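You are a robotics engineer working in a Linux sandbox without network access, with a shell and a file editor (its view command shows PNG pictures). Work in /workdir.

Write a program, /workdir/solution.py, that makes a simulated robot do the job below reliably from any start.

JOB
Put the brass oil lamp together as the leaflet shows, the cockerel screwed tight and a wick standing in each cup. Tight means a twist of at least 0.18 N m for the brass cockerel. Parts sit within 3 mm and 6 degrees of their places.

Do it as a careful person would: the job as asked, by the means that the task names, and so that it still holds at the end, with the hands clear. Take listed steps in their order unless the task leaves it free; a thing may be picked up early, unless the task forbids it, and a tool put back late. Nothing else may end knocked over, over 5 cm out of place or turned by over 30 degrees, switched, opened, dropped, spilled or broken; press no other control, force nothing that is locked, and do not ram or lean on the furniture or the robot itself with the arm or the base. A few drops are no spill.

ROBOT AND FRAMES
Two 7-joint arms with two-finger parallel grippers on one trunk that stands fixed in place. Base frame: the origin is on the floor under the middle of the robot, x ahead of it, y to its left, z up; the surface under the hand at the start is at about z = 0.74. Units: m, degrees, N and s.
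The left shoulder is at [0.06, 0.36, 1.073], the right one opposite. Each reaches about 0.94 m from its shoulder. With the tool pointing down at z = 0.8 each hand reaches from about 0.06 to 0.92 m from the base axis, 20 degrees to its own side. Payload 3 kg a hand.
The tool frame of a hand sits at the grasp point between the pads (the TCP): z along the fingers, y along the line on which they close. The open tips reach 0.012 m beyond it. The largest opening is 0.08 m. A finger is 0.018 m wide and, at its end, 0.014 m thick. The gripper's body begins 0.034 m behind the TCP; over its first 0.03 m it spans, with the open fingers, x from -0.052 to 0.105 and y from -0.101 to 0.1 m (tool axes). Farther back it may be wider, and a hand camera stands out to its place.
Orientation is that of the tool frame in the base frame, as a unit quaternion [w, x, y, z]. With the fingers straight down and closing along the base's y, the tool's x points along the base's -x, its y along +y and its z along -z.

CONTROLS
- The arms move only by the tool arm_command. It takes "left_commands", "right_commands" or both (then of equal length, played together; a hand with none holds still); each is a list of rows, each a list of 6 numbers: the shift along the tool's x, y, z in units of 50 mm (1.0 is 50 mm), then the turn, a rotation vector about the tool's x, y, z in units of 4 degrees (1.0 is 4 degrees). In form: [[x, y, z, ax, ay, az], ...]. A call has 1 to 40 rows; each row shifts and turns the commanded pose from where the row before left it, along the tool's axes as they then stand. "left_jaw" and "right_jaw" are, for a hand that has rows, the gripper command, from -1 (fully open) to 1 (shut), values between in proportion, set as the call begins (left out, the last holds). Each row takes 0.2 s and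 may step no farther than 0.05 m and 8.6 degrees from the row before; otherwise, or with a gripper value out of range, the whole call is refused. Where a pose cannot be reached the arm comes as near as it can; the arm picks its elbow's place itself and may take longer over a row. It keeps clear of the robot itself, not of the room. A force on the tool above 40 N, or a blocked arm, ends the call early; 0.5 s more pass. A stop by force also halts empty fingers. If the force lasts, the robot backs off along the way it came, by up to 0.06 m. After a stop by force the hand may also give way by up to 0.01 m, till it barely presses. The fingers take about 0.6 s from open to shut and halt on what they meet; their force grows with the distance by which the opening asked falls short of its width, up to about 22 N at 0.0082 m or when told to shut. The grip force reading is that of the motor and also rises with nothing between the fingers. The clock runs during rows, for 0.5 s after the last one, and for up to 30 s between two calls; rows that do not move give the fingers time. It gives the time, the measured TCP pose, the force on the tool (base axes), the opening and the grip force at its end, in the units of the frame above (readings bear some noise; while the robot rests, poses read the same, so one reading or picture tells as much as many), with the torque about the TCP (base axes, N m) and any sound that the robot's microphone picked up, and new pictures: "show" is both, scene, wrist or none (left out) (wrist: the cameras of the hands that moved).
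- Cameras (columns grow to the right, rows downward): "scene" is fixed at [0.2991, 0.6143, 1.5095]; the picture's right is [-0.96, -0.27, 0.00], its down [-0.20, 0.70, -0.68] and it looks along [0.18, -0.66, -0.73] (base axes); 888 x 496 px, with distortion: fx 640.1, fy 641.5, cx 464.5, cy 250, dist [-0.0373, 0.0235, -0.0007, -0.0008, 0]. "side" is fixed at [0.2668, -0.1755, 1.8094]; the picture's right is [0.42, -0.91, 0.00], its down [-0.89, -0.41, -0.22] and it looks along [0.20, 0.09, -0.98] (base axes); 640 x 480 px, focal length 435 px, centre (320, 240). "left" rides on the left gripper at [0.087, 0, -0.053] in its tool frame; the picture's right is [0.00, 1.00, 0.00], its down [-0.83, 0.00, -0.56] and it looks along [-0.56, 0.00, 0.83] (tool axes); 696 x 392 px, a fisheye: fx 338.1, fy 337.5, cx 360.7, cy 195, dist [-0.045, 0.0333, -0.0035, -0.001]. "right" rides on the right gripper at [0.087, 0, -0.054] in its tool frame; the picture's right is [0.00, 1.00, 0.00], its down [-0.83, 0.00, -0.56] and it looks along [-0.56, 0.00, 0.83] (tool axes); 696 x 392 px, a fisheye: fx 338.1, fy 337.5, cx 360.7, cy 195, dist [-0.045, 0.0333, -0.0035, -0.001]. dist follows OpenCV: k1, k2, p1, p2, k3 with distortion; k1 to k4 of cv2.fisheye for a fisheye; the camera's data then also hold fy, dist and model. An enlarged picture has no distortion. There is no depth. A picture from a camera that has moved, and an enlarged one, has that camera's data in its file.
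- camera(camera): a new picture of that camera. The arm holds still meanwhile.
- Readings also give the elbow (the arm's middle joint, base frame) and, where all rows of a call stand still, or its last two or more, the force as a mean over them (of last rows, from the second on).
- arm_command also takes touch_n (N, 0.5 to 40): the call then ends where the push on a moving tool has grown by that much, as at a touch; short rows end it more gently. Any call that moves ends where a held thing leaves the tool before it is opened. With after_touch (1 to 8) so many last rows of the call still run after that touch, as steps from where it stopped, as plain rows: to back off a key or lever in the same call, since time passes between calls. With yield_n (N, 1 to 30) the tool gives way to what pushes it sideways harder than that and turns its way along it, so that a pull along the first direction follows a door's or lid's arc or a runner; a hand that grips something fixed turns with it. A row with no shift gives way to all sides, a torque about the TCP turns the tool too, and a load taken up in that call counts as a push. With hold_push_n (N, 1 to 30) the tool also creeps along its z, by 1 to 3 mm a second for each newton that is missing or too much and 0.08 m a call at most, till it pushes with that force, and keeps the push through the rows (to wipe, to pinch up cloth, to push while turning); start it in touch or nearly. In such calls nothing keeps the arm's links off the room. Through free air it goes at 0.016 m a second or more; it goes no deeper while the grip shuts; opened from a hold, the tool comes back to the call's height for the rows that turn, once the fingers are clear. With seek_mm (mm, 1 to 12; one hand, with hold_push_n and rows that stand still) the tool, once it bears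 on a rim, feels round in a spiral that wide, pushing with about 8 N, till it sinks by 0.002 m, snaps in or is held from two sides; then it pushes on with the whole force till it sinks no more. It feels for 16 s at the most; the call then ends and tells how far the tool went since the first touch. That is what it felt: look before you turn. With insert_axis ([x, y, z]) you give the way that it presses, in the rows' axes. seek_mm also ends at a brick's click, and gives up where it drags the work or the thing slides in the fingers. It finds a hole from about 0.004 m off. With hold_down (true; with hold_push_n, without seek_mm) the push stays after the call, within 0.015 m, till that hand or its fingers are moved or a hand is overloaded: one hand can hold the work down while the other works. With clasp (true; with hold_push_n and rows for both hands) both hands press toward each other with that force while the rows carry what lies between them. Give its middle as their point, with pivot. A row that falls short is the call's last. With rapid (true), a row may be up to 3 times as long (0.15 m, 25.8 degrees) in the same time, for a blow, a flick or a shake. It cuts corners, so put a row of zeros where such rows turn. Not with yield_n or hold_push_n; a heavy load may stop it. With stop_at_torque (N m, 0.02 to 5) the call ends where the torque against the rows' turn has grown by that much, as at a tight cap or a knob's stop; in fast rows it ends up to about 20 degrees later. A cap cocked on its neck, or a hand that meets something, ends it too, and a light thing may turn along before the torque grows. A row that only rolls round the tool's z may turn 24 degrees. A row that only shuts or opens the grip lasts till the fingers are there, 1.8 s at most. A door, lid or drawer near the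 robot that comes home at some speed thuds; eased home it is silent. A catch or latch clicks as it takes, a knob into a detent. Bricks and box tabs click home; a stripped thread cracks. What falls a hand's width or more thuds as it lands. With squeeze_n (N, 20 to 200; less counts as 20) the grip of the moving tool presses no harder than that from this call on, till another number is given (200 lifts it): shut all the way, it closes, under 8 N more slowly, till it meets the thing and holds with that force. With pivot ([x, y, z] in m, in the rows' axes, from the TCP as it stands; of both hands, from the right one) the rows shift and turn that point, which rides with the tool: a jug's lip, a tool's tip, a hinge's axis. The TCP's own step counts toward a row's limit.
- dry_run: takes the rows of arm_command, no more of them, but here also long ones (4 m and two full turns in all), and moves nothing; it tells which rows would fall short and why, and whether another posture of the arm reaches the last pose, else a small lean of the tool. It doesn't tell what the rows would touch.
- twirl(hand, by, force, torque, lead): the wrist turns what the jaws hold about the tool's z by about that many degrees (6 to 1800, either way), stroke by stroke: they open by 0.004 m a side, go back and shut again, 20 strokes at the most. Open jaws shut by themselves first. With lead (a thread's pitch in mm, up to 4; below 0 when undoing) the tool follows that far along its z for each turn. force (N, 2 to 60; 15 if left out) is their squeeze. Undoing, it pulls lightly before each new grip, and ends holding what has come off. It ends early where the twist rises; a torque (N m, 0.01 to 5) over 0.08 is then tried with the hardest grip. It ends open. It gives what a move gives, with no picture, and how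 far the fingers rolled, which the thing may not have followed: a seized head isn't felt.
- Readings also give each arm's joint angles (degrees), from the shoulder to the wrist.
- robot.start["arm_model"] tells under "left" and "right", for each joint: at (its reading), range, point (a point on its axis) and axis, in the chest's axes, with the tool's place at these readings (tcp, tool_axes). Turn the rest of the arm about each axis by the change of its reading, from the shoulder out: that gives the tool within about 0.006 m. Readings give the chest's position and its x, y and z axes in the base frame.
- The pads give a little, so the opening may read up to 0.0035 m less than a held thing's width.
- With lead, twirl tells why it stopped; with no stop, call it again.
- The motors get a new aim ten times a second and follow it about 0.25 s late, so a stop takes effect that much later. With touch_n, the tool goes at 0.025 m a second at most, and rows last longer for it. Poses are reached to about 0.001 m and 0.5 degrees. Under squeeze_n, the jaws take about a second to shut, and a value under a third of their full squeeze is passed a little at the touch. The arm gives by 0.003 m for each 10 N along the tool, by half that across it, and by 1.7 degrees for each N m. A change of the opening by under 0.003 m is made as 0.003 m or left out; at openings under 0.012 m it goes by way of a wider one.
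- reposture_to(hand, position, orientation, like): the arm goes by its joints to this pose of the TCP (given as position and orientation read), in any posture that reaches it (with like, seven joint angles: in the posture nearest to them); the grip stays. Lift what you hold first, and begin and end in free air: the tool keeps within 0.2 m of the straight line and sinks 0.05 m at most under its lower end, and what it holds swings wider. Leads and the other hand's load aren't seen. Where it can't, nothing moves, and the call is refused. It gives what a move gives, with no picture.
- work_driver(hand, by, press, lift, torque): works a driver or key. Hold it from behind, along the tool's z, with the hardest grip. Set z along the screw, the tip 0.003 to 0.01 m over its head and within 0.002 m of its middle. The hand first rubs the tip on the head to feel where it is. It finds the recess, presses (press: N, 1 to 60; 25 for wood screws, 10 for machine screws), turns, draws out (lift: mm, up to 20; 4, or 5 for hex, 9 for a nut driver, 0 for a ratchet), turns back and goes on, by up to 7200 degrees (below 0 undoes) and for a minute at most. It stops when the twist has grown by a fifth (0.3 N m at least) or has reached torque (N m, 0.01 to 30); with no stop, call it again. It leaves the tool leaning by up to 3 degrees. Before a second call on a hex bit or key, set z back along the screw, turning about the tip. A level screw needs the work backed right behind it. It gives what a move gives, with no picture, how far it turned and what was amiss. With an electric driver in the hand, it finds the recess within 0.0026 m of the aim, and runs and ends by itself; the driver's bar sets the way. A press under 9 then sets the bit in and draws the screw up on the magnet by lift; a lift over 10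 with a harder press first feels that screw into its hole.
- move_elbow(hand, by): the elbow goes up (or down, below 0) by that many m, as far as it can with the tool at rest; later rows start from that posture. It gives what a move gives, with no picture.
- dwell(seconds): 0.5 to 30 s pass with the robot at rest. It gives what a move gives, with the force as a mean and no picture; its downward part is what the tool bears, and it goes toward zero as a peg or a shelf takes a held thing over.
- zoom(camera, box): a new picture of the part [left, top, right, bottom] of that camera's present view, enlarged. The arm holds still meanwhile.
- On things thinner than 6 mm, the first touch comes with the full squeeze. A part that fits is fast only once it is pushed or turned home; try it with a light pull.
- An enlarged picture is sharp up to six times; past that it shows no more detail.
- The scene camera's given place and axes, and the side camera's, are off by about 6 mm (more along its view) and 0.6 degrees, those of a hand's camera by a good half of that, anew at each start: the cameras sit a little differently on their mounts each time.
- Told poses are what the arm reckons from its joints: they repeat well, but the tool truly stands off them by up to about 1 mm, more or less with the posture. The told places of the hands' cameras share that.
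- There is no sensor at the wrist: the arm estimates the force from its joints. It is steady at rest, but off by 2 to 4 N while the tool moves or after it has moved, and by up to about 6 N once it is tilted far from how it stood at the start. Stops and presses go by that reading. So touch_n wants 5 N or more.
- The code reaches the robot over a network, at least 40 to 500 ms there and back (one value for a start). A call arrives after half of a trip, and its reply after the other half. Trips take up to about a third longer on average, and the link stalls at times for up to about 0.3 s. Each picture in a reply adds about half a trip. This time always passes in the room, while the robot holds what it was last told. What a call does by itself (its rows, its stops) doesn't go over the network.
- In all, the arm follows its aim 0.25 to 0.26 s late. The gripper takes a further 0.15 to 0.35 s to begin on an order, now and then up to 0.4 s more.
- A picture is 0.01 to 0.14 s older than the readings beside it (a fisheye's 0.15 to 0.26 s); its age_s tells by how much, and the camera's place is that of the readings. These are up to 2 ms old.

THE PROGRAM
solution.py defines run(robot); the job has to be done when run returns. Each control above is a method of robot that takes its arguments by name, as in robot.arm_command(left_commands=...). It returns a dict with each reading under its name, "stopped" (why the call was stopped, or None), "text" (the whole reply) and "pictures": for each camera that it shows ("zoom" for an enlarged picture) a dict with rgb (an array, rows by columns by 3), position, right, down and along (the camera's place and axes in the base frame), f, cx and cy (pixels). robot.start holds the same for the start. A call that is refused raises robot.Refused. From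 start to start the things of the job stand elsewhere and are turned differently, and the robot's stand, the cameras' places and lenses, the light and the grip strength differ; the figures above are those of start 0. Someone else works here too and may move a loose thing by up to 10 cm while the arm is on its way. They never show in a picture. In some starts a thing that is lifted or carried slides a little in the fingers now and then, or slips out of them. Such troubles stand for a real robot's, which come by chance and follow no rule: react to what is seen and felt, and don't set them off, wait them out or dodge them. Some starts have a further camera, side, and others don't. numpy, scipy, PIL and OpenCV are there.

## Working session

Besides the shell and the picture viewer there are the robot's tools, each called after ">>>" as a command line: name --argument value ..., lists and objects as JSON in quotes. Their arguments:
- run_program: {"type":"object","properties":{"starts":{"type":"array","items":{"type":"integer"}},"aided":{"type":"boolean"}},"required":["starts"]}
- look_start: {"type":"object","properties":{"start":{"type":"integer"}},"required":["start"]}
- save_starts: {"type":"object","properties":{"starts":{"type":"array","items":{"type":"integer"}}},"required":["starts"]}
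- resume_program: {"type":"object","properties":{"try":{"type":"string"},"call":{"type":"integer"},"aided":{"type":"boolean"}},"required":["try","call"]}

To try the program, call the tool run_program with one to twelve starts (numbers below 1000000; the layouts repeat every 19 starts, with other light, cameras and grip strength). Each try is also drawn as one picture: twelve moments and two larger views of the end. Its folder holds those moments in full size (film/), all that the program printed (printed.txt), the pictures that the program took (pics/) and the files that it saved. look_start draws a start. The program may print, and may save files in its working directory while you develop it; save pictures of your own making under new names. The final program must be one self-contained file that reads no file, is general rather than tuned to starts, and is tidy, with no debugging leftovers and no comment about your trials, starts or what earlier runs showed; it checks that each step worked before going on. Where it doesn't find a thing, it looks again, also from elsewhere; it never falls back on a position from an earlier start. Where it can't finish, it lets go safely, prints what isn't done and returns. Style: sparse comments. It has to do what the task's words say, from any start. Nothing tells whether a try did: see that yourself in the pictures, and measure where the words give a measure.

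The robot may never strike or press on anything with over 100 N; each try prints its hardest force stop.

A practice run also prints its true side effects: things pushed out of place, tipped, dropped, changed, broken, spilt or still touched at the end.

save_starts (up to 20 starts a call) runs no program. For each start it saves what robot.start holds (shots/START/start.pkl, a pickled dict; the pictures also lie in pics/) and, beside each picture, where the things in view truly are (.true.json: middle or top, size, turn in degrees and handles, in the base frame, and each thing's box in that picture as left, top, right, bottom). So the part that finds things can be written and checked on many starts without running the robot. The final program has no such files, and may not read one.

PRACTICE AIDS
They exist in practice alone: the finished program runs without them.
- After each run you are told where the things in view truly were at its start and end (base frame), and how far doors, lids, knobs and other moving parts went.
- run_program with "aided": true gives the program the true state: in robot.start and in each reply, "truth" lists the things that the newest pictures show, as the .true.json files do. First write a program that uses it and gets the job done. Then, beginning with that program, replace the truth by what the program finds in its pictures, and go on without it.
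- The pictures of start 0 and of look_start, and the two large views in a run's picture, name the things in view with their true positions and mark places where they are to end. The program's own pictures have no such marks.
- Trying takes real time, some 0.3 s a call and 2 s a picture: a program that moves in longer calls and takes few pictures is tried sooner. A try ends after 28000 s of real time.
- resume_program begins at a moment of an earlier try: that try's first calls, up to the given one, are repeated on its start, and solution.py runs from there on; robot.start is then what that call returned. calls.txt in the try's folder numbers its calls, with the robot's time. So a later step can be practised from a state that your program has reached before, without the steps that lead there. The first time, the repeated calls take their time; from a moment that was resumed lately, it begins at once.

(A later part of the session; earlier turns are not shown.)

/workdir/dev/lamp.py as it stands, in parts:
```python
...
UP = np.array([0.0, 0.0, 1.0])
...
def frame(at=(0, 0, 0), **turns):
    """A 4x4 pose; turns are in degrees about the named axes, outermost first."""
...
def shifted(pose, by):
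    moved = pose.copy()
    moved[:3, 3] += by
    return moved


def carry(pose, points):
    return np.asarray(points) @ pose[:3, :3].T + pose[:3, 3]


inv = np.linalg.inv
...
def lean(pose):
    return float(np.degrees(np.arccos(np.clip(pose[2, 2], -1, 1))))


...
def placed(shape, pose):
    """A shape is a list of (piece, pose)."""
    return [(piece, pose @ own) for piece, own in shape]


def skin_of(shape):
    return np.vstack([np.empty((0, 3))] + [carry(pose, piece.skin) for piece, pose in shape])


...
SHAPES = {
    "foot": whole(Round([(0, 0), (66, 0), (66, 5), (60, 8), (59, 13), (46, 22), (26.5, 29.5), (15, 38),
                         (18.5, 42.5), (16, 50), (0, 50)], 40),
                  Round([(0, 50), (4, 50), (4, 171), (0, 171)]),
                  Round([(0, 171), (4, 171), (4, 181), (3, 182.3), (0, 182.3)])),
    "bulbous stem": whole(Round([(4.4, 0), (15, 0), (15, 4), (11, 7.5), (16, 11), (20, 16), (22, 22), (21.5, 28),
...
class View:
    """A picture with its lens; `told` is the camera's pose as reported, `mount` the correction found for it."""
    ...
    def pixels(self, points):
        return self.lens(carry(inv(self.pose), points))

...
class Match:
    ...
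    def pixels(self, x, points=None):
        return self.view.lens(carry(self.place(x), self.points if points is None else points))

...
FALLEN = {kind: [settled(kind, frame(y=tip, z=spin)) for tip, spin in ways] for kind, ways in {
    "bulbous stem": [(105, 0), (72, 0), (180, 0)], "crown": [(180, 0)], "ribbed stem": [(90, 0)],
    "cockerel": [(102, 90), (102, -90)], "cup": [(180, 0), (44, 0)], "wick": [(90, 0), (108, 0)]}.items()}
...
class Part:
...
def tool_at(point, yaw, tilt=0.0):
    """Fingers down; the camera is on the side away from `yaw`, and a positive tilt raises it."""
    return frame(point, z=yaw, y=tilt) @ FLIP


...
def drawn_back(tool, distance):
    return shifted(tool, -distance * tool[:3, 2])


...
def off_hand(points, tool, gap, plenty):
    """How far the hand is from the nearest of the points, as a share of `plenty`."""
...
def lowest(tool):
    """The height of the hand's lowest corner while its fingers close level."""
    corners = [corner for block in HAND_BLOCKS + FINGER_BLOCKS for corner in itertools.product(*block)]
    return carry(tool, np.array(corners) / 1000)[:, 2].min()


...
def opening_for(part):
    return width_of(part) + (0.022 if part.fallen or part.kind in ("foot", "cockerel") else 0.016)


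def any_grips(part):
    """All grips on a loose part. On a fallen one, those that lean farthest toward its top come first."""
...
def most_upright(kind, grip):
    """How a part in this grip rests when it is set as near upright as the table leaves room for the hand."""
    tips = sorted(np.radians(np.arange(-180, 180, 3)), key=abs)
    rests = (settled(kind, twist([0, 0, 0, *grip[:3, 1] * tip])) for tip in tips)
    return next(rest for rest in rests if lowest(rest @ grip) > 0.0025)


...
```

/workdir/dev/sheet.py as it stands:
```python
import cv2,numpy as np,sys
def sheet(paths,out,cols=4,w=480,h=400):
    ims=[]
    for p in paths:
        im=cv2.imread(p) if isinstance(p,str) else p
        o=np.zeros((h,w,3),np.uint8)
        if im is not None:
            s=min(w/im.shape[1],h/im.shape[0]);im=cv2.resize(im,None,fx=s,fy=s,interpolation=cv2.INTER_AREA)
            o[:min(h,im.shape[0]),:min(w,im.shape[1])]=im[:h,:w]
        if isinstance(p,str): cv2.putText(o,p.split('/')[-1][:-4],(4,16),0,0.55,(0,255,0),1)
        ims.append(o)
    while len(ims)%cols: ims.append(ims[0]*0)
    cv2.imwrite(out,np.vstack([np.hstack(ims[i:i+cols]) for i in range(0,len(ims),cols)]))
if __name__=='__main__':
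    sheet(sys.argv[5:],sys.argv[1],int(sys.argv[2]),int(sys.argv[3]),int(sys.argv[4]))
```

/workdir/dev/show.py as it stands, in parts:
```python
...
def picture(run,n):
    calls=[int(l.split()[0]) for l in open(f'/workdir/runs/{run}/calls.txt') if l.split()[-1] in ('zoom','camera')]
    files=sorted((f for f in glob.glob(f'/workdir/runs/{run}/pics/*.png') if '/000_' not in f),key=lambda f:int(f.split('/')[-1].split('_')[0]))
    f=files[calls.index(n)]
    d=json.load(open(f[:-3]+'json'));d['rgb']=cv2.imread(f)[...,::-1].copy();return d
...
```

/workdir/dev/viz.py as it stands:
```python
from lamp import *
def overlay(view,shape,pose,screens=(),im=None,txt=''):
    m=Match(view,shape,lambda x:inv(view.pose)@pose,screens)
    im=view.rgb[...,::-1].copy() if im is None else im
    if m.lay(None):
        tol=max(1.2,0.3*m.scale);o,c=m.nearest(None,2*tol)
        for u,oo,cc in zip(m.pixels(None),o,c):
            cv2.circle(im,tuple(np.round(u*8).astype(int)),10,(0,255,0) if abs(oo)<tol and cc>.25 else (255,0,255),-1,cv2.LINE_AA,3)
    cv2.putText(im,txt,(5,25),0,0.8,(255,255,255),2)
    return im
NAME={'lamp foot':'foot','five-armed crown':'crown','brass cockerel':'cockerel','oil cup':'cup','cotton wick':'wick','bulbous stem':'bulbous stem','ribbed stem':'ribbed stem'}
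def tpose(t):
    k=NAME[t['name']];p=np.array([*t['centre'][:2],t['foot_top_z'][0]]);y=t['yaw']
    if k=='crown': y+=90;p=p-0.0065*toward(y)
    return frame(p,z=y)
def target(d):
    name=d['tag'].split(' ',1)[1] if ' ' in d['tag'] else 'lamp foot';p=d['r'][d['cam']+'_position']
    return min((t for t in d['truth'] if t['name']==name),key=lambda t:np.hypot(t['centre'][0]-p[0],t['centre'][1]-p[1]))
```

```bash
cd /workdir; echo 22; sed -n '/^\[477 /,/^\[545 /p' runs/014_start22/log.txt | grep -v -E "fit (cup|lamp)|elbow|examine" | cut -c1-220 | head -24; for s in 7 11 9 21; do echo "== $s"; grep -E "find_loose" runs/014_start$s/log.txt | tail -4 | cut -c1-330; done; sed -n 75,141p src/d_survey.py
```

```text
22
[477 822s]    fit wick s=0.34 d(7.3 9.2) turn 0.0 err(-69.5 14.0 0.0) tilt0 0.0s
[480 826s]    fit wick s=0.38 d(4.0 -12.4) turn 0.0 err(-73.0 -7.3 0.0) tilt0 0.0s
[480 826s]    find_loose -> True wic/108:0.84(0.448,-0.271) 2.9s
[480 826s]    way_aside -> wick [ 0.448 -0.271] (0.93, array([0.51, 0.12])) 0.3s
[483 836s] take wick left ease 0.93 (0.451 -0.266 0.754 y-120 t-0) -> place None (0.512 0.126 0.754 y-105 t-0)
[486 843s]    fit wick/108 s=0.90 d(1.5 3.2) turn 4.7 err(0.3 -0.1 9.0) tilt108 0.9s
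[486 843s]    fit wick s=0.36 d(12.9 11.2) turn -0.0 err(11.6 7.9 9.0) tilt108 0.0s
[486 843s]    fit wick/90 s=0.70 d(1.8 3.5) turn 3.9 err(0.5 0.2 9.0) tilt108 0.9s
[488 846s]    still_there -> wick s=0.95 d(0.2 0.1 0.1) 0.1s
[490 850s]    grasp -> gap 0.0046 off(0.7 -0.1 -0.3) grip 37.7 0.1s
[494 857s]    TRUTH new cotton wick [0.509, 0.116, 0.847] tilt 109 [0.831, 0.863]
[494 857s]    load wick True took d(-0.0 1.0 -2.8) sw 0.0 err(-3.7 -12.3 23.5) tilt109 | s=0.73 d(-0.0 1.0 -2.8) sw 0.0 | s=0.80 d(-0.6 1.1 -2.5) sw 0.1
[496 860s]    lower -> off(0.4 -0.2 0.0) F [-2.5, 0.3, 0.4] gap 0.0046 0.0s
[500 867s]    TRUTH new cotton wick [0.51, 0.117, 0.746] tilt 108 [0.731, 0.762]
[514 885s]    find_loose -> True wic:0.79(0.506,0.107) 0.1s
[514 885s]    best_way -> 1.02 0.1s
[517 892s] take wick left ease 1.02 (0.506 0.107 0.772 y-60 t-24) -> place 13 (0.395 -0.086 0.888 y4 t-24)
[521 898s]    fit wick s=0.39 d(2.3 -0.6) turn 0.0 err(-1.7 -11.0 9.0) tilt108 0.0s
[521 898s]    fit wick/90 s=0.72 d(1.9 10.6) turn 86.3 err(-2.0 0.2 9.0) tilt108 0.9s
[521 898s]    fit wick/108 s=0.93 d(3.3 10.2) turn 75.6 err(-0.6 -0.2 9.0) tilt108 0.9s
[521 898s]    way_aside -> wick [0.509 0.117] (np.float64(1.07), array([0.51, 0.12])) 0.2s
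[523 898s] take wick left ease 1.07 (0.512 0.126 0.757 y76 t48) -> place None (0.505 0.128 0.768 y-60 t-39)
[526 909s]    fit wick/108 s=0.90 d(-0.2 -0.5) turn -0.1 err(-0.8 -0.7 9.0) tilt108 0.9s
[526 909s]    fit wick s=0.35 d(-2.7 -10.4) turn 0.0 err(-3.3 -10.6 9.0) tilt108 0.0s
== 7
[479 787s]    find_loose -> True wic/90:0.80(0.639,0.387) 2.5s
[506 826s]    find_loose -> True wic/90:0.77(0.647,0.463) 3.1s
[532 864s]    find_loose -> True wic/90:0.79(0.638,0.552) 3.1s
[557 900s]    find_loose -> True wic/90:0.81(0.638,0.385) 3.4s
== 11
[191 292s]    find_loose -> True cup:0.93(0.513,0.085) cup:0.92(0.512,0.001) cup:0.92(0.774,-0.168) cup:0.90(0.607,-0.119) cup:0.90(0.703,-0.017) wic:0.88(0.621,-0.220) wic:0.88(0.442,-0.009) wic:0.85(0.706,-0.187) wic:0.82(0.682,-0.070) wic:0.80(0.808,-0.073) coc/102:0.71(0.538,-0.051) 7.2s
[214 329s]    find_loose -> True cup:0.92(0.773,-0.168) cup:0.92(0.513,0.085) cup:0.91(0.512,0.002) cup:0.90(0.607,-0.119) cup:0.89(0.702,-0.017) wic:0.89(0.620,-0.220) wic:0.88(0.440,-0.009) wic:0.85(0.705,-0.188) wic:0.83(0.682,-0.070) wic:0.81(0.807,-0.073) coc/102:0.71(0.539,-0.051) 6.6s
[237 364s]    find_loose -> True cup:0.92(0.774,-0.168) cup:0.91(0.513,0.084) cup:0.90(0.513,0.002) cup:0.89(0.702,-0.018) wic:0.89(0.621,-0.221) wic:0.88(0.441,-0.010) cup:0.87(0.608,-0.119) wic:0.86(0.705,-0.187) wic:0.83(0.808,-0.072) wic:0.83(0.682,-0.071) coc/102:0.72(0.540,-0.052) 6.6s
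[260 400s]    find_loose -> True cup:0.92(0.513,0.002) cup:0.92(0.513,0.085) cup:0.92(0.773,-0.168) cup:0.91(0.703,-0.017) cup:0.88(0.608,-0.120) wic:0.88(0.442,-0.009) wic:0.87(0.706,-0.188) wic:0.85(0.621,-0.221) wic:0.82(0.682,-0.069) wic:0.78(0.808,-0.073) coc/102:0.71(0.539,-0.052) 6.6s
== 9
[461 705s]    find_loose -> True wic/90:0.73(0.638,0.490) 1.9s
[487 742s]    find_loose -> True wic/90:0.78(0.638,0.476) 2.3s
[513 779s]    find_loose -> True wic/90:0.81(0.634,0.478) 2.3s
[539 815s]    find_loose -> True wic/90:0.77(0.636,0.483) 2.3s
== 21
[94 149s]    find_loose -> True cup/180:0.95(0.623,-0.262) cup/180:0.93(0.596,-0.128) wic:0.90(0.638,-0.189) wic:0.89(0.453,-0.217) cup/44:0.88(0.414,-0.066) rib:0.87(0.394,0.020) cup/44:0.85(0.407,0.194) wic:0.83(0.733,-0.205) wic:0.82(0.771,-0.204) wic:0.81(0.782,-0.279) cup/44:0.79(0.388,-0.145) cro:0.72(0.713,0.297) coc:0.72
[375 640s]    find_loose -> True wic:0.89(0.453,-0.217) wic:0.86(0.638,-0.188) cup:0.85(0.398,-0.160) wic:0.80(0.735,-0.206) wic/90:0.78(0.593,0.422) wic/108:0.77(0.780,-0.210) 3.2s
[506 832s]    find_loose -> True wic/90:0.78(0.594,0.597) 2.8s
[533 873s]    find_loose -> True wic/90:0.80(0.582,0.513) 3.0s
    shift = np.float32([[1, 0, -origin[0]], [0, 1, -origin[1]]])
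    return cv2.warpAffine(image, shift, (int(size[0]), int(size[1])), flags=cv2.INTER_NEAREST)


def painted(view, shape):
    mask, origin = silhouette(view, shape)
    return window(mask, -origin, view.rgb.shape[1::-1])


class Overview:
    """A wide picture sorted into table wood, brass and white; `blind` is where known things stand in the way."""

    def __init__(self, view):
        self.view = view
        logs = np.log(cv2.GaussianBlur(view.rgb.astype(np.float32), (0, 0), 0.7) + 6)
        tones = np.dstack([logs[..., 1] - logs[..., 2], logs[..., 0] - logs[..., 1], logs[..., 1]])
        brown = (tones[..., 0] > 0.05) & (tones[..., 0] < 0.45) & (tones[..., 1] > 0.2) & (tones[..., 1] < 0.6)
        yellow, red, bright = np.moveaxis(tones - np.median(tones[brown] if brown.any() else tones[0], 0), 2, 0)
        brass = ((yellow > 0.4) & (red > -0.45)) | ((yellow > -0.02) & (view.rgb[..., 0] > 240) & (red < 0))
        brass = cv2.morphologyEx(np.uint8(brass), cv2.MORPH_CLOSE, disc(1))
        self.brass = np.uint8(ndimage.binary_fill_holes(brass))
        self.white = np.uint8((bright > 0.42) & (red < -0.13) & (yellow < 0.05)) & ~self.brass
        yellow, red = (cv2.GaussianBlur(tone, (0, 0), 1.2) for tone in (yellow, red))
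        self.wood = np.uint8((np.abs(yellow) < 0.3) & (red > -0.16) & (red < 0.3) & (bright < 0.6))
        self.blind = np.uint8(view.rgb.max(2) < 8)

    def ignore(self, shape):
        self.blind |= cv2.dilate(painted(self.view, shape), disc(4))
        for mask in (self.brass, self.white, self.wood):
            mask &= ~self.blind

    def bare_table(self):
        _, labels, boxes, _ = cv2.connectedComponentsWithStats(cv2.erode(self.wood, disc(3)), connectivity=4)
        return cv2.dilate(np.uint8((boxes[labels, 4] > 4000) & (labels > 0)), disc(2))

    def sees(self, point):
        pixel = self.view.pixels(point)
        return bool(self.view.shows(pixel, 15)) and not self.blind[int(pixel[1]), int(pixel[0])]

    def sightings(self, model):
        """Where the outline of a part that rests like the model matches a patch of its colour."""
        mask = self.white if model.kind == "wick" else self.brass
        shape = model.shape[:1] if model.kind == "foot" else model.shape
        _, _, boxes, middles = cv2.connectedComponentsWithStats(mask)
        found = []
        for box, middle in zip(boxes[1:], middles[1:]):
            spot = self.view.on_level(middle, TABLE + 0.015)[0]
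            if box[4] < 25 or not 0.2 < spot[0] < 1.05 or abs(spot[1]) > 0.6:
                continue
            for heading in model.headings or [0]:
                pose = frame((*spot[:2], TABLE), z=heading)
                inside, origin = silhouette(self.view, placed(shape, pose))
                if not 0.3 < box[4] / inside.sum() < (30 if model.fallen else 8):
                    break
                around = cv2.dilate(inside, disc(4)) - cv2.dilate(inside, disc(1))
                corner, size = box[:2] - 14, np.maximum(box[2:4] + 28, np.array(inside.shape[::-1]) + 14)
                filled, spilt, wood = (
                    cv2.matchTemplate(np.float32(window(image, corner, size)), np.float32(stencil / stencil.sum()),
                                      cv2.TM_CCORR) for image, stencil in ((mask, inside), (mask, around),
                                                                           (self.wood, around)))
                score = filled - spilt - np.maximum(0.5 - wood, 0) * 1.5
                for peak in np.argwhere((score == cv2.dilate(score, disc(5))) & (score > 0.4))[:8]:
                    at = self.view.on_level(self.view.pixels(spot) + corner + peak[::-1] - origin, spot[2])[0]
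                    found.append(Part(model.kind, shifted(pose, at - spot), model.rest, float(score[tuple(peak)])))
        return strongest(found, lambda a, b: apart(a.pose, b.pose) < 0.015)
```

```bash
cd /workdir; grep -E "camera" runs/014_start7/calls.txt | awk '$1>480 && $1<506 {printf "%s ", $1}'; python3 - <<'E'
import sys; sys.path.insert(0,'/workdir/dev')
from show import *
calls=[int(l.split()[0]) for l in open('/workdir/runs/014_start7/calls.txt') if l.split()[-1]=='camera' and 480<int(l.split()[0])<506]
ims=[]
for n in calls:
    d=picture('014_start7',n);v=View(d);im=d['rgb'][...,::-1].copy()
    for p,c in (((.859,-.07,.75),(0,255,0)),((.647,.463,.75),(0,0,255))):
        u=v.pixels(np.array(p));cv2.circle(im,tuple(int(x) for x in np.clip(u,-999,2000)),16,c,1)
    ims.append(im)
sheet(ims,'/workdir/dev/a.jpg',3,600,338)
E
```

```text
483 484 486 487 489 490 492 493 
```

View /workdir/dev/a.jpg

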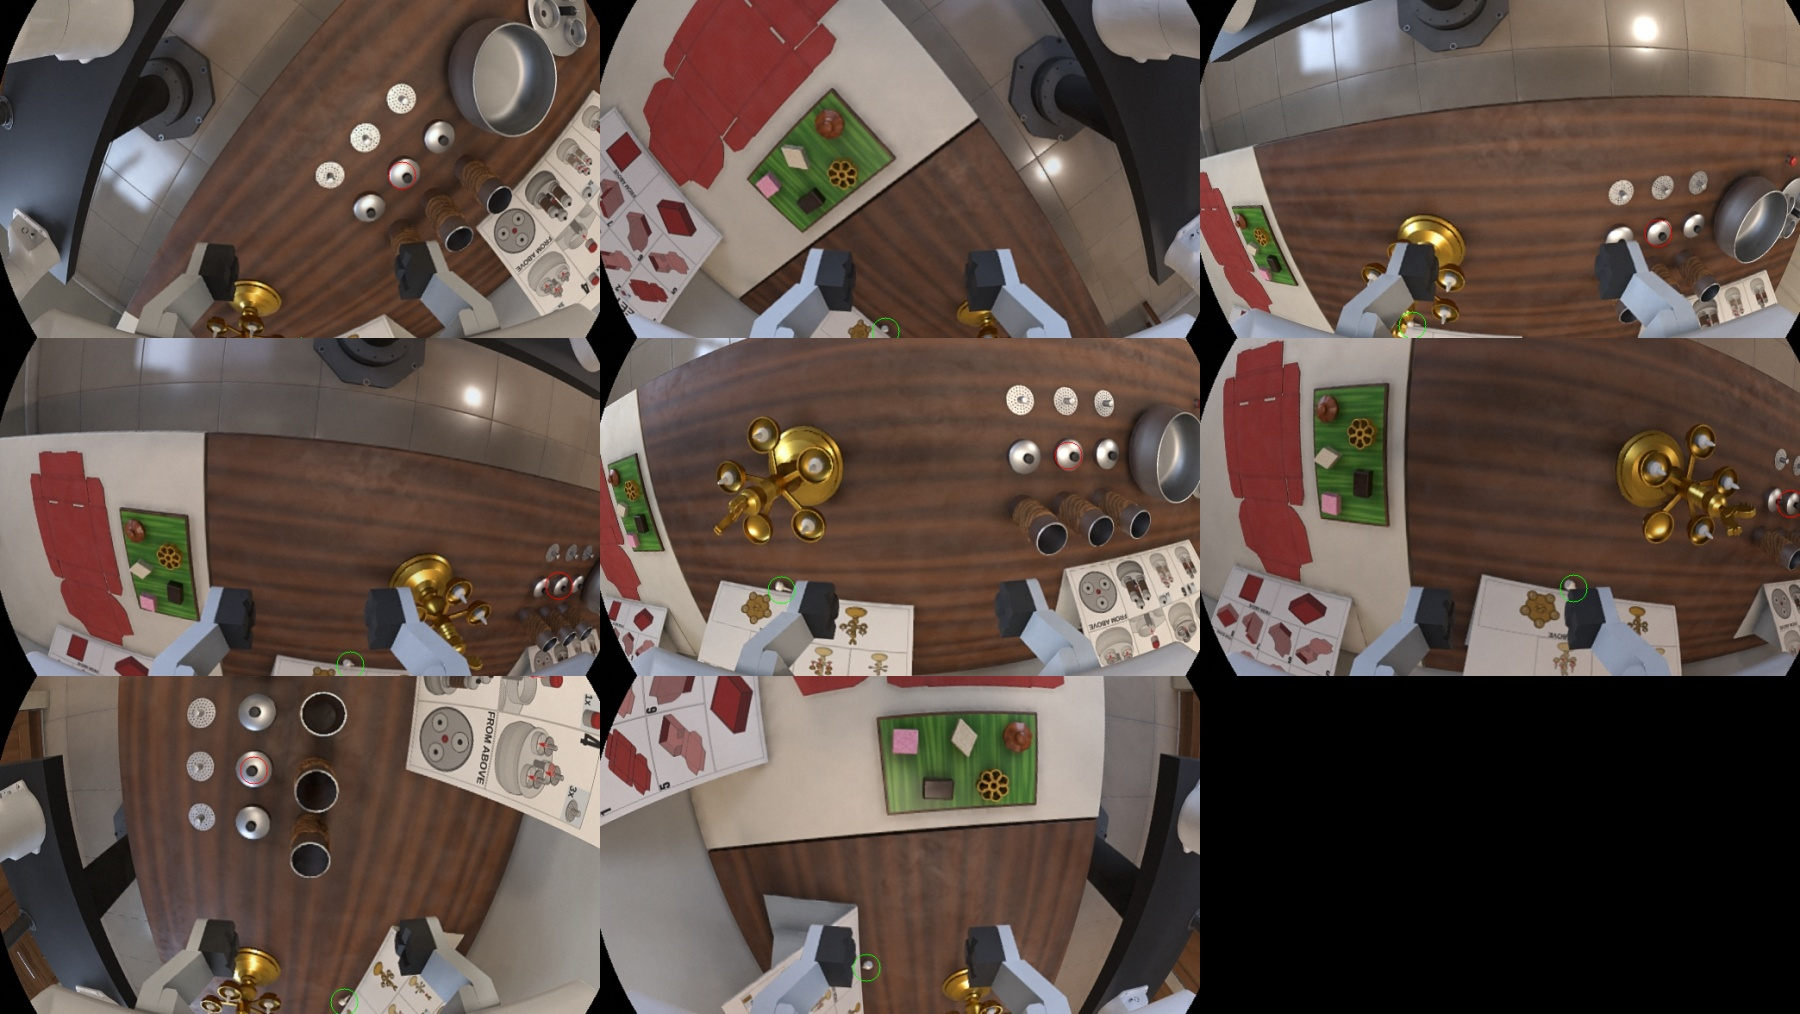

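```bash
cd /workdir
sed -n '/^SHAPES/,$p' src/b_shapes.py | head -40; sed -n 50,87p src/e_hand.py; cat dev/mockfall.py; for k in "bulbous stem" crown "ribbed stem" cockerel cup wick; do grep -h -A3 "take $k" runs/01[34]_start*/log.txt | grep -o "fit $k s=[0-9.]*" | sort | awk -F= -v k="$k" '{a[NR]=$2} END{print k, a[1],a[2],a[3],a[4],a[5], "n",NR}'; done
```

```text
SHAPES = {
    "foot": whole(Round([(0, 0), (66, 0), (66, 5), (60, 8), (59, 13), (46, 22), (26.5, 29.5), (15, 38),
                         (18.5, 42.5), (16, 50), (0, 50)], 40),
                  Round([(0, 50), (4, 50), (4, 171), (0, 171)]),
                  Round([(0, 171), (4, 171), (4, 181), (3, 182.3), (0, 182.3)])),
    "bulbous stem": whole(Round([(4.4, 0), (15, 0), (15, 4), (11, 7.5), (16, 11), (20, 16), (22, 22), (21.5, 28),
                                 (18, 35), (13.5, 42), (10.3, 47), (10, 50), (14, 52), (14, 56), (4.4, 56)])),
    "crown": whole(Round([(4.4, 0), (14, 0), (14, 22), (4.4, 22)]))
    + [(RING, ring) for ring in RINGS] + [(SPOKE, frame(z=72 * i)) for i in range(5)],
    "ribbed stem": whole(Round([(4.4, 0), (13.5, 0), (13.5, 4), (10.5, 8.5), (13.2, 12.5), (10.5, 16.5), (13.2, 20.5),
                                (10.5, 24.5), (13.2, 28.5), (10.5, 32.5), (13.5, 38), (13.5, 42), (4.4, 42)], 40)),
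    "cockerel": whole(Round([(0, 0), (15, 0), (15, 13.3), (12, 17.5), (4, 21), (0, 21)]), Slab(COCKEREL_PLATE, 8)),
    "cup": whole(Round([(0, 0), (9.7, 0), (9.7, 7), (16, 7), (21.5, 11.5), (22, 15), (22, 22), (20.5, 22), (19.5, 14.5),
                        (12, 11), (0, 11)], 50)),
    "wick": whole(Round([(0, 0), (6, 0), (9, 3), (9, 10.5), (7, 13.5), (3.4, 17), (3, 28), (1, 34),
                         (0, 34)], 100)),
}


    corners = [corner for block in HAND_BLOCKS + FINGER_BLOCKS for corner in itertools.product(*block)]
    return carry(tool, np.array(corners) / 1000)[:, 2].min()


def off_line(points, start, end):
    points, way = np.atleast_2d(points) - start, end - start
    return norm(points - np.clip(points @ way / (way @ way + 1e-12), 0, 1)[:, None] * way, axis=1)


class Posture:
    """About how the arm stands with its tool at a pose and its elbow up."""

    def __init__(self, hand, tool):
        self.axis = tool[:3, 2]
        self.flange = tool[:3, 3] - HAND_LENGTH * self.axis
        self.elbow = SHOULDER[hand] + 0.1 * UP
        for _ in range(2):
            inward = self.elbow - self.flange
            self.inward = unit(inward - (inward @ self.axis) * self.axis)
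            self.wrist = self.flange + WRIST_OFFSET * self.inward
            self.stretch = norm(self.wrist - SHOULDER[hand])
            line = (self.wrist - SHOULDER[hand]) / self.stretch
            along = min((self.stretch ** 2 + UPPER_ARM ** 2 - FOREARM ** 2) / (2 * self.stretch), UPPER_ARM)
            rise = 0.7 * np.sqrt(max(UPPER_ARM ** 2 - along ** 2, 0))
            self.elbow = SHOULDER[hand] + along * line + rise * unit(UP - line[2] * line)
        roll = SIDE[hand] * bearing(self.inward @ tool[:3, :2])
        roll = ROLL_MIDDLE + wrap(roll - ROLL_MIDDLE)
        self.roll_spare = ROLL_HALF - abs(roll - ROLL_MIDDLE)
        self.outward = bearing(line)
        about = self.outward + SIDE[hand] * roll
        self.yaw = about + wrap(yaw_of(tool) - about)

    def clearance(self, points):
        across = 0.06 * np.cross(self.axis, self.inward)
        links = (self.flange, self.wrist), (self.wrist - across, self.wrist + across), (self.wrist, self.elbow)
        return min(off_line(points, *link).min(initial=1.0) for link in links) - 0.07


import sys; sys.path.insert(0,'/workdir/dev')
from mock import *
class Stop(Exception): pass
def trial(a):
    s,seed,kind=a; rng=np.random.default_rng(seed); first=[p for p,(k,_) in enumerate(PLACES) if k==kind][0]; k=first+(rng.integers(5) if kind in('cup','wick') else 0); st={}
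    def tweak(job):
        b=job.bench
        if 'at' in st and len(b.lamp.fitted)>k and not any(p.fallen for p in b.loose): b.lamp.fitted=set(range(15)); return
        if len(b.lamp.fitted)==k and 'at' not in st:
            p=[q for q in b.loose if q.kind==kind][0]; p.rest=FALLEN[kind][rng.integers(len(FALLEN[kind]))]
            for _ in range(200):
                T=frame(p.pose[:3,3]+[*rng.uniform(-.05,.05,2),0],z=rng.uniform(0,360))
                if all(apart(T,q.pose)>p.radius+q.radius for q in b.loose+[b.lamp.part(0)] if q is not p) and job.planner.clearance(T[:3,3],T[:3,3])>.03: break
            p.pose=T; st['at']=f"{kind[:4]} {T[:2,3].round(2)} h{bearing(T[:,0]):.0f} l{lean(p.rest):.0f}"
    d,line=play(s,tweak=tweak)
    import re
    return f"{st.get('at')}: {' '.join(line.split()[:3])} "+' '.join(re.findall(r'\[[a-z][^\]]*>[^\]]*\]|SETBACK [a-z ]*',line))
if __name__=='__main__':
    from multiprocessing import Pool
    L=sorted(int(f.split('/')[-1][:-4]) for f in glob.glob('/workdir/dev/worlds/*.pkl'))
    kinds=sys.argv[2:] or ['bulbous stem','ribbed stem','cockerel','cup','wick']; seed=int(sys.argv[1])
    with Pool(2) as P:
        for line in P.imap(trial,[(L[(seed*7+i*5+j)%len(L)],seed*100+i*10+j,k) for i,k in enumerate(kinds) for j in range(5)]): print(line,flush=True)
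bulbous stem 0.83 0.83 0.84 0.85 0.85 n 28
crown 0.61 0.61 0.63 0.66 0.67 n 30
ribbed stem 0.83 0.84 0.84 0.85 0.86 n 25
cockerel 0.68 0.70 0.71 0.71 0.71 n 27
cup 0.43 0.68 0.72 0.72 0.76 n 132
wick 0.24 0.27 0.35 0.36 0.39 n 138
```

```bash
cd /workdir; cat > dev/right.py <<'E'
import sys;sys.path.insert(0,'/workdir/dev')
from lamp import *
SEG={'cockerel':(.002,.013),'ribbed stem':(.004,.038),'bulbous stem':(.021,.028),'wick':(.018,.030)}
for kind in SEG:
  for rest in FALLEN[kind][:2]:
    part=Part(kind,frame(),rest);skin=skin_of(placed(SHAPES[kind],rest));out=[]
    for a in np.linspace(*SEG[kind],4):
      for back in (0.002,0.005,0.008):
        for tilt,yaw in [(t,0) for t in range(36,66,3)]+[(t,180) for t in range(-22,-44,-3)]:
            tool=drawn_back(tool_at(carry(rest,a*UP),yaw,tilt),back);tool=shifted(tool,max(.002-lowest(tool),0)*UP)
            seg=carry(inv(tool)@rest,np.linspace(*SEG[kind],12)[:,None]*UP)
            cover=((abs(seg[:,0])<.008)&(seg[:,2]<.0105)&(seg[:,2]>-.004)).mean()*(SEG[kind][1]-SEG[kind][0])
            if cover<.003 or off_hand(skin,tool,opening_for(part),.002)<1: continue
            g=inv(rest)@tool;out.append((round(lean(most_upright(kind,g))),round(a*1000),back*1000,tilt,yaw,round(cover*1000)))
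    out.sort();print(kind,round(lean(rest)),out[:3],[o for o in out if o[4]==180][:3])
    print('   now',[(round(lean(most_upright(kind,g)))) for g in any_grips(part)])
E
OMP_NUM_THREADS=1 python3 dev/right.py
```

```text
cockerel 102 [(12, 9, 8.0, 57, 0, 6), (12, 13, 2.0, 57, 0, 6), (12, 13, 5.0, 57, 0, 4)] [(15, 9, 8.0, -37, 180, 8), (15, 13, 2.0, -37, 180, 8), (15, 13, 5.0, -37, 180, 6)]
   now [30, 36, 27, 33, 69, 51, 45, 75, 96]
cockerel 102 [(12, 9, 8.0, 57, 0, 6), (12, 13, 2.0, 57, 0, 6), (12, 13, 5.0, 57, 0, 4)] [(15, 9, 8.0, -37, 180, 8), (15, 13, 2.0, -37, 180, 8), (15, 13, 5.0, -37, 180, 6)]
   now [30, 36, 27, 33, 69, 51, 45, 75, 96]
ribbed stem 90 [(0, 15, 5.0, 57, 0, 8), (0, 15, 8.0, -37, 180, 8), (0, 15, 8.0, 57, 0, 6)] [(0, 15, 8.0, -37, 180, 8), (0, 27, 2.0, -37, 180, 6), (0, 27, 2.0, -34, 180, 17)]
   now [3, 0, 0, 12, 51, 24, 24, 51, 81]
bulbous stem 105 [(3, 23, 8.0, 63, 0, 5), (3, 26, 5.0, 63, 0, 6), (3, 26, 8.0, -40, 180, 6)] [(3, 26, 8.0, -40, 180, 6), (3, 28, 5.0, -40, 180, 5), (6, 21, 8.0, -40, 180, 7)]
   now [18, 18, 12, 27, 69, 45, 42, 72, 93]
bulbous stem 72 [(0, 21, 2.0, -40, 180, 7), (0, 21, 2.0, -22, 180, 7), (0, 21, 5.0, -40, 180, 7)] [(0, 21, 2.0, -40, 180, 7), (0, 21, 2.0, -22, 180, 7), (0, 21, 5.0, -40, 180, 7)]
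   now [0, 0, 0, 0, 33, 12, 9, 36, 57]
wick 90 [(0, 18, 5.0, 54, 0, 3), (0, 18, 8.0, -34, 180, 8), (0, 18, 8.0, 54, 0, 4)] [(0, 18, 8.0, -34, 180, 8), (0, 22, 2.0, -34, 180, 9), (0, 22, 5.0, -34, 180, 9)]
   now [3, 3, 0, 15, 54, 33, 27, 57, 81]
wick 108 [(21, 18, 2.0, -34, 180, 3), (21, 18, 5.0, 51, 0, 3), (21, 18, 8.0, 51, 0, 3)] [(21, 18, 2.0, -34, 180, 3), (24, 18, 2.0, -31, 180, 4), (24, 18, 5.0, -31, 180, 5)]
   now [21, 21, 15, 33, 72, 51, 45, 78, 102]
```

```bash
cd /workdir; sed -n 60,149p src/c_vision.py; grep -h -A3 "take wick" runs/01[34]_start*/log.txt | grep -o "fit wick s=[0-9.]*" | sort | awk -F= '{printf "%s ", $2}' | cut -c1-100;  grep -h "opened" runs/014_start*/log.txt | awk '$7>0.25 || $6>0.25' | cut -c1-70 | head -30; grep -h "tighten ->" runs/014_start*/log.txt | cut -c1-170
```

```text
def doubled(normals):
    return np.stack([normals[..., 0] ** 2 - normals[..., 1] ** 2, 2 * normals[..., 0] * normals[..., 1]], -1)


class Match:
    """A shape's edges laid over one picture. `place(x)` is the shape's pose as the camera sees it."""

    def __init__(self, view, shape, place, screens=()):
        self.view, self.shape, self.place = view, shape, place
        self.screens = placed(screens, inv(view.pose))

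    def lay(self, x):
        back = inv(self.place(x))
        points, ways = visible_edges(self.shape, back[:3, 3], placed(self.screens, back))
        pixels = self.pixels(x, points)
        along = unit(self.pixels(x, points + 1e-4 * ways) - pixels)
        shown = self.view.shows(pixels)
        self.points, self.normals = points[shown], along[shown, ::-1] * [1, -1]
        self.scale = self.view.focal[0] / 1000 / norm(carry(self.place(x), points.mean(0))) if len(points) else 1
        return len(self.points) >= 20

    def pixels(self, x, points=None):
        return self.view.lens(carry(self.place(x), self.points if points is None else points))

    def sweep(self, x, trials, blur_mm):
        """How well the edges lie for each of the trial values."""
        shrink = max(1.0, blur_mm * self.scale / 1.5)
        field = cv2.resize(self.view.slopes[..., :2], None, fx=1 / shrink, fy=1 / shrink, interpolation=cv2.INTER_AREA)
        field = cv2.GaussianBlur(field, (0, 0), blur_mm * self.scale / shrink)
        every = max(1, len(self.points) // 250)
        pixels = np.array([self.pixels(trial, self.points[::every]) for trial in trials])
        return (sample(field, (pixels + 0.5) / shrink - 0.5) * doubled(self.normals[::every])).sum(2).mean(1)

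    def nearest(self, x, reach):
        """For each point, how far along its normal the best edge lies (pixels), and how clear that edge is."""
        steps = np.arange(-int(reach) - 2, int(reach) + 3)
        seen = sample(self.view.slopes, self.pixels(x)[:, None] + steps[:, None] * self.normals[:, None])
        clear = (seen[..., :2] * doubled(self.normals)[:, None]).sum(2)[:, 1:-1]
        before, steep, after = seen[:, :-2, 2], seen[:, 1:-1, 2], seen[:, 2:, 2]
        clear = np.where((steep > before) & (steep >= after), np.maximum(clear, 0), 0)
        offsets = steps[1:-1] + (after - before) / np.maximum(2 * (2 * steep - before - after), 1e-6)
        best = np.arange(len(seen)), np.argmax(clear / (1 + (steps[1:-1] / reach) ** 2), 1)
        return np.where(clear[best] > 0, offsets[best], 0), clear[best]

    def score(self, x):
        tolerance = max(1.2, 0.3 * self.scale)
        offsets, clear = self.nearest(x, 2 * tolerance)
        return float(np.mean((np.abs(offsets) < tolerance) * np.minimum(clear / 0.5, 1)))


def refine(matches, x, spread, reaches_mm=(1.5, 1.0, 0.7, 0.5, 0.4, 0.4)):
    """Least-squares fit of x to the matches; `spread` is how far each value may be expected to be from zero."""
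    x, spread = np.array(x, float), np.array(spread, float)
    for i, reach_mm in enumerate(reaches_mm):
        if i % 3 == 0 and not all([match.lay(x) for match in matches]):
            return x, 0.0
        rows, misses, weights = [], [], []
        for match in matches:
            reach = max(2.0, reach_mm * match.scale)
            offsets, clear = match.nearest(x, reach)
            base = match.pixels(x)
            rows.append(np.array([((match.pixels(x + d) - base) * match.normals).sum(1)
                                  for d in np.diag(spread * 1e-3)]).T * 1e3 / reach)
            misses.append(offsets / reach)
            weights.append(clear ** 2)
        rows, misses, weights = np.vstack(rows), np.concatenate(misses), np.concatenate(weights)
        step = np.zeros(len(x))
        for _ in range(4):
            w = weights / (1 + (2.5 * (misses - rows @ step)) ** 2)
            step = np.linalg.solve(rows.T * w @ rows + np.eye(len(x)), rows.T * w @ misses - x / spread)
        x += step * spread
    return x, min(match.score(x) for match in matches)


def locate(view, shape, pose_of, spread, search, screens=(), blur_mm=0.8):
    """Fits pose_of(x), starting from the best of a grid (`search`: a list of values for each of the first x)."""
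    to_camera = inv(view.pose)
    match = Match(view, shape, lambda x: to_camera @ pose_of(x), screens)
    x = np.zeros(len(spread))
    if not match.lay(x):
        return pose_of(x), 0.0
    trials = np.array([[*values, *x[len(values):]] for values in itertools.product(*search)])
    x, score = refine([match], trials[np.argmax(match.sweep(x, trials, blur_mm))], spread)
    return pose_of(x), score


def span(half, step):
    return np.arange(-round(half / step), round(half / step) + 1) * step


0.24 0.27 0.35 0.36 0.39 0.63 0.66 0.84 0.87 0.90 0.90 0.90 0.90 0.90 0.91 0.92 0.92 0.92 0.93 0.93 
[273 493s]    opened left Mz 0.59 -> 0.11 F [0.6, -0.9, 0.8]
[220 509s]    opened left Mz 0.45 -> -0.05 F [-0.8, 1.6, 0.9]
[210 415s]    opened left Mz 0.45 -> 0.08 F [0.2, 0.4, -0.3]
[217 444s]    opened left Mz 0.51 -> 0.06 F [-0.2, 0.4, -1.1]
[233 438s]    opened left Mz 0.70 -> 0.18 F [0.4, 0.2, -0.5]
[182 334s]    opened left Mz 0.30 -> 0.28 F [-1.1, -1.0, 0.1]
[236 462s]    opened left Mz 0.56 -> 0.04 F [-1.3, 1.9, 0.7]
[200 448s]    opened left Mz 0.49 -> 0.04 F [-0.6, 1.1, -1.4]
[236 426s]    opened left Mz 0.41 -> -0.12 F [1.2, -0.2, 0.2]
[213 419s]    opened left Mz 0.56 -> 0.13 F [-0.3, 0.9, 1.5]
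[231 460s]    opened left Mz 0.64 -> 0.04 F [0.8, 0.5, 0.8]
[211 377s]    opened left Mz 0.52 -> 0.07 F [0.8, 1.7, 0.5]
[207 335s]    tighten -> False slack 0.07 left 5.64 -0.04/7.8 -0.05/7.8 -0.10/7.8 -0.01/7.8 0.15/7.8 0.03/7.8 0.10/7.8 0.03/7.8 0.09/7.8 0.00/7.8 0.0s
[272 492s]    tighten -> True slack 0.07 left -0.02 0.43/7.8 0.30/7.8 0.38/7.8 0.33/7.8 0.31/7.8 0.49/7.8 0.59/7.8 0.0s
[219 508s]    tighten -> True slack -0.07 left -0.03 0.04/7.9 0.11/7.9 0.28/7.9 0.27/7.9 0.36/7.9 0.45/7.9 0.0s
[195 383s]    tighten -> False slack -0.08 left 0.59 0.20/7.8 -0.03/7.8 -0.14/7.8 -0.08/7.8 -0.07/7.8 -0.09/7.8 -0.06/7.8 -0.01/7.8 -0.07/7.8 -0.11/7.8 0.0s
[209 413s]    tighten -> True slack -0.06 left -0.02 0.11/7.8 0.17/7.8 0.03/7.8 0.16/7.8 0.17/7.8 0.32/7.8 0.30/7.8 0.45/7.8 0.0s
[216 443s]    tighten -> True slack 0.09 left -0.05 0.38/7.9 0.44/7.9 0.54/8.3 0.56/8.6 0.55/9.2 0.51/9.9 0.0s
[232 437s]    tighten -> True slack 0.12 left -0.03 0.36/7.8 0.38/7.8 0.38/7.8 0.54/7.8 0.60/7.8 0.59/7.8 0.70/7.8 0.0s
[165 286s]    tighten -> False slack 0.12 left 6.69 0.22/7.8 0.00/7.8 -0.05/7.8 0.01/7.8 -0.03/7.8 0.01/7.8 -0.11/7.8 -0.03/7.8 -0.02/7.8 0.10/7.8 0.0s
[235 461s]    tighten -> True slack 0.00 left -0.03 0.25/7.8 0.30/7.8 0.28/7.8 0.37/7.8 0.48/7.8 0.56/7.8 0.0s
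[199 447s]    tighten -> True slack -0.06 left -0.02 0.06/8.0 0.07/8.0 0.12/8.0 0.23/8.0 0.30/8.0 0.26/8.0 0.41/8.0 0.39/8.0 0.49/8.0 0.0s
[235 425s]    tighten -> True slack -0.11 left -0.05 0.22/7.9 0.21/7.9 0.19/7.9 0.21/7.9 0.37/7.9 0.41/7.9 0.0s
[212 418s]    tighten -> True slack 0.04 left -0.02 0.37/7.7 0.41/7.7 0.47/7.7 0.56/7.7 0.0s
[230 458s]    tighten -> True slack 0.12 left -0.03 0.50/7.8 0.58/7.8 0.62/7.8 0.64/7.9 0.0s
[210 376s]    tighten -> True slack -0.04 left -0.03 0.32/8.0 0.24/8.0 0.26/8.0 0.36/8.0 0.44/8.0 0.44/8.0 0.52/8.3 0.0s
```

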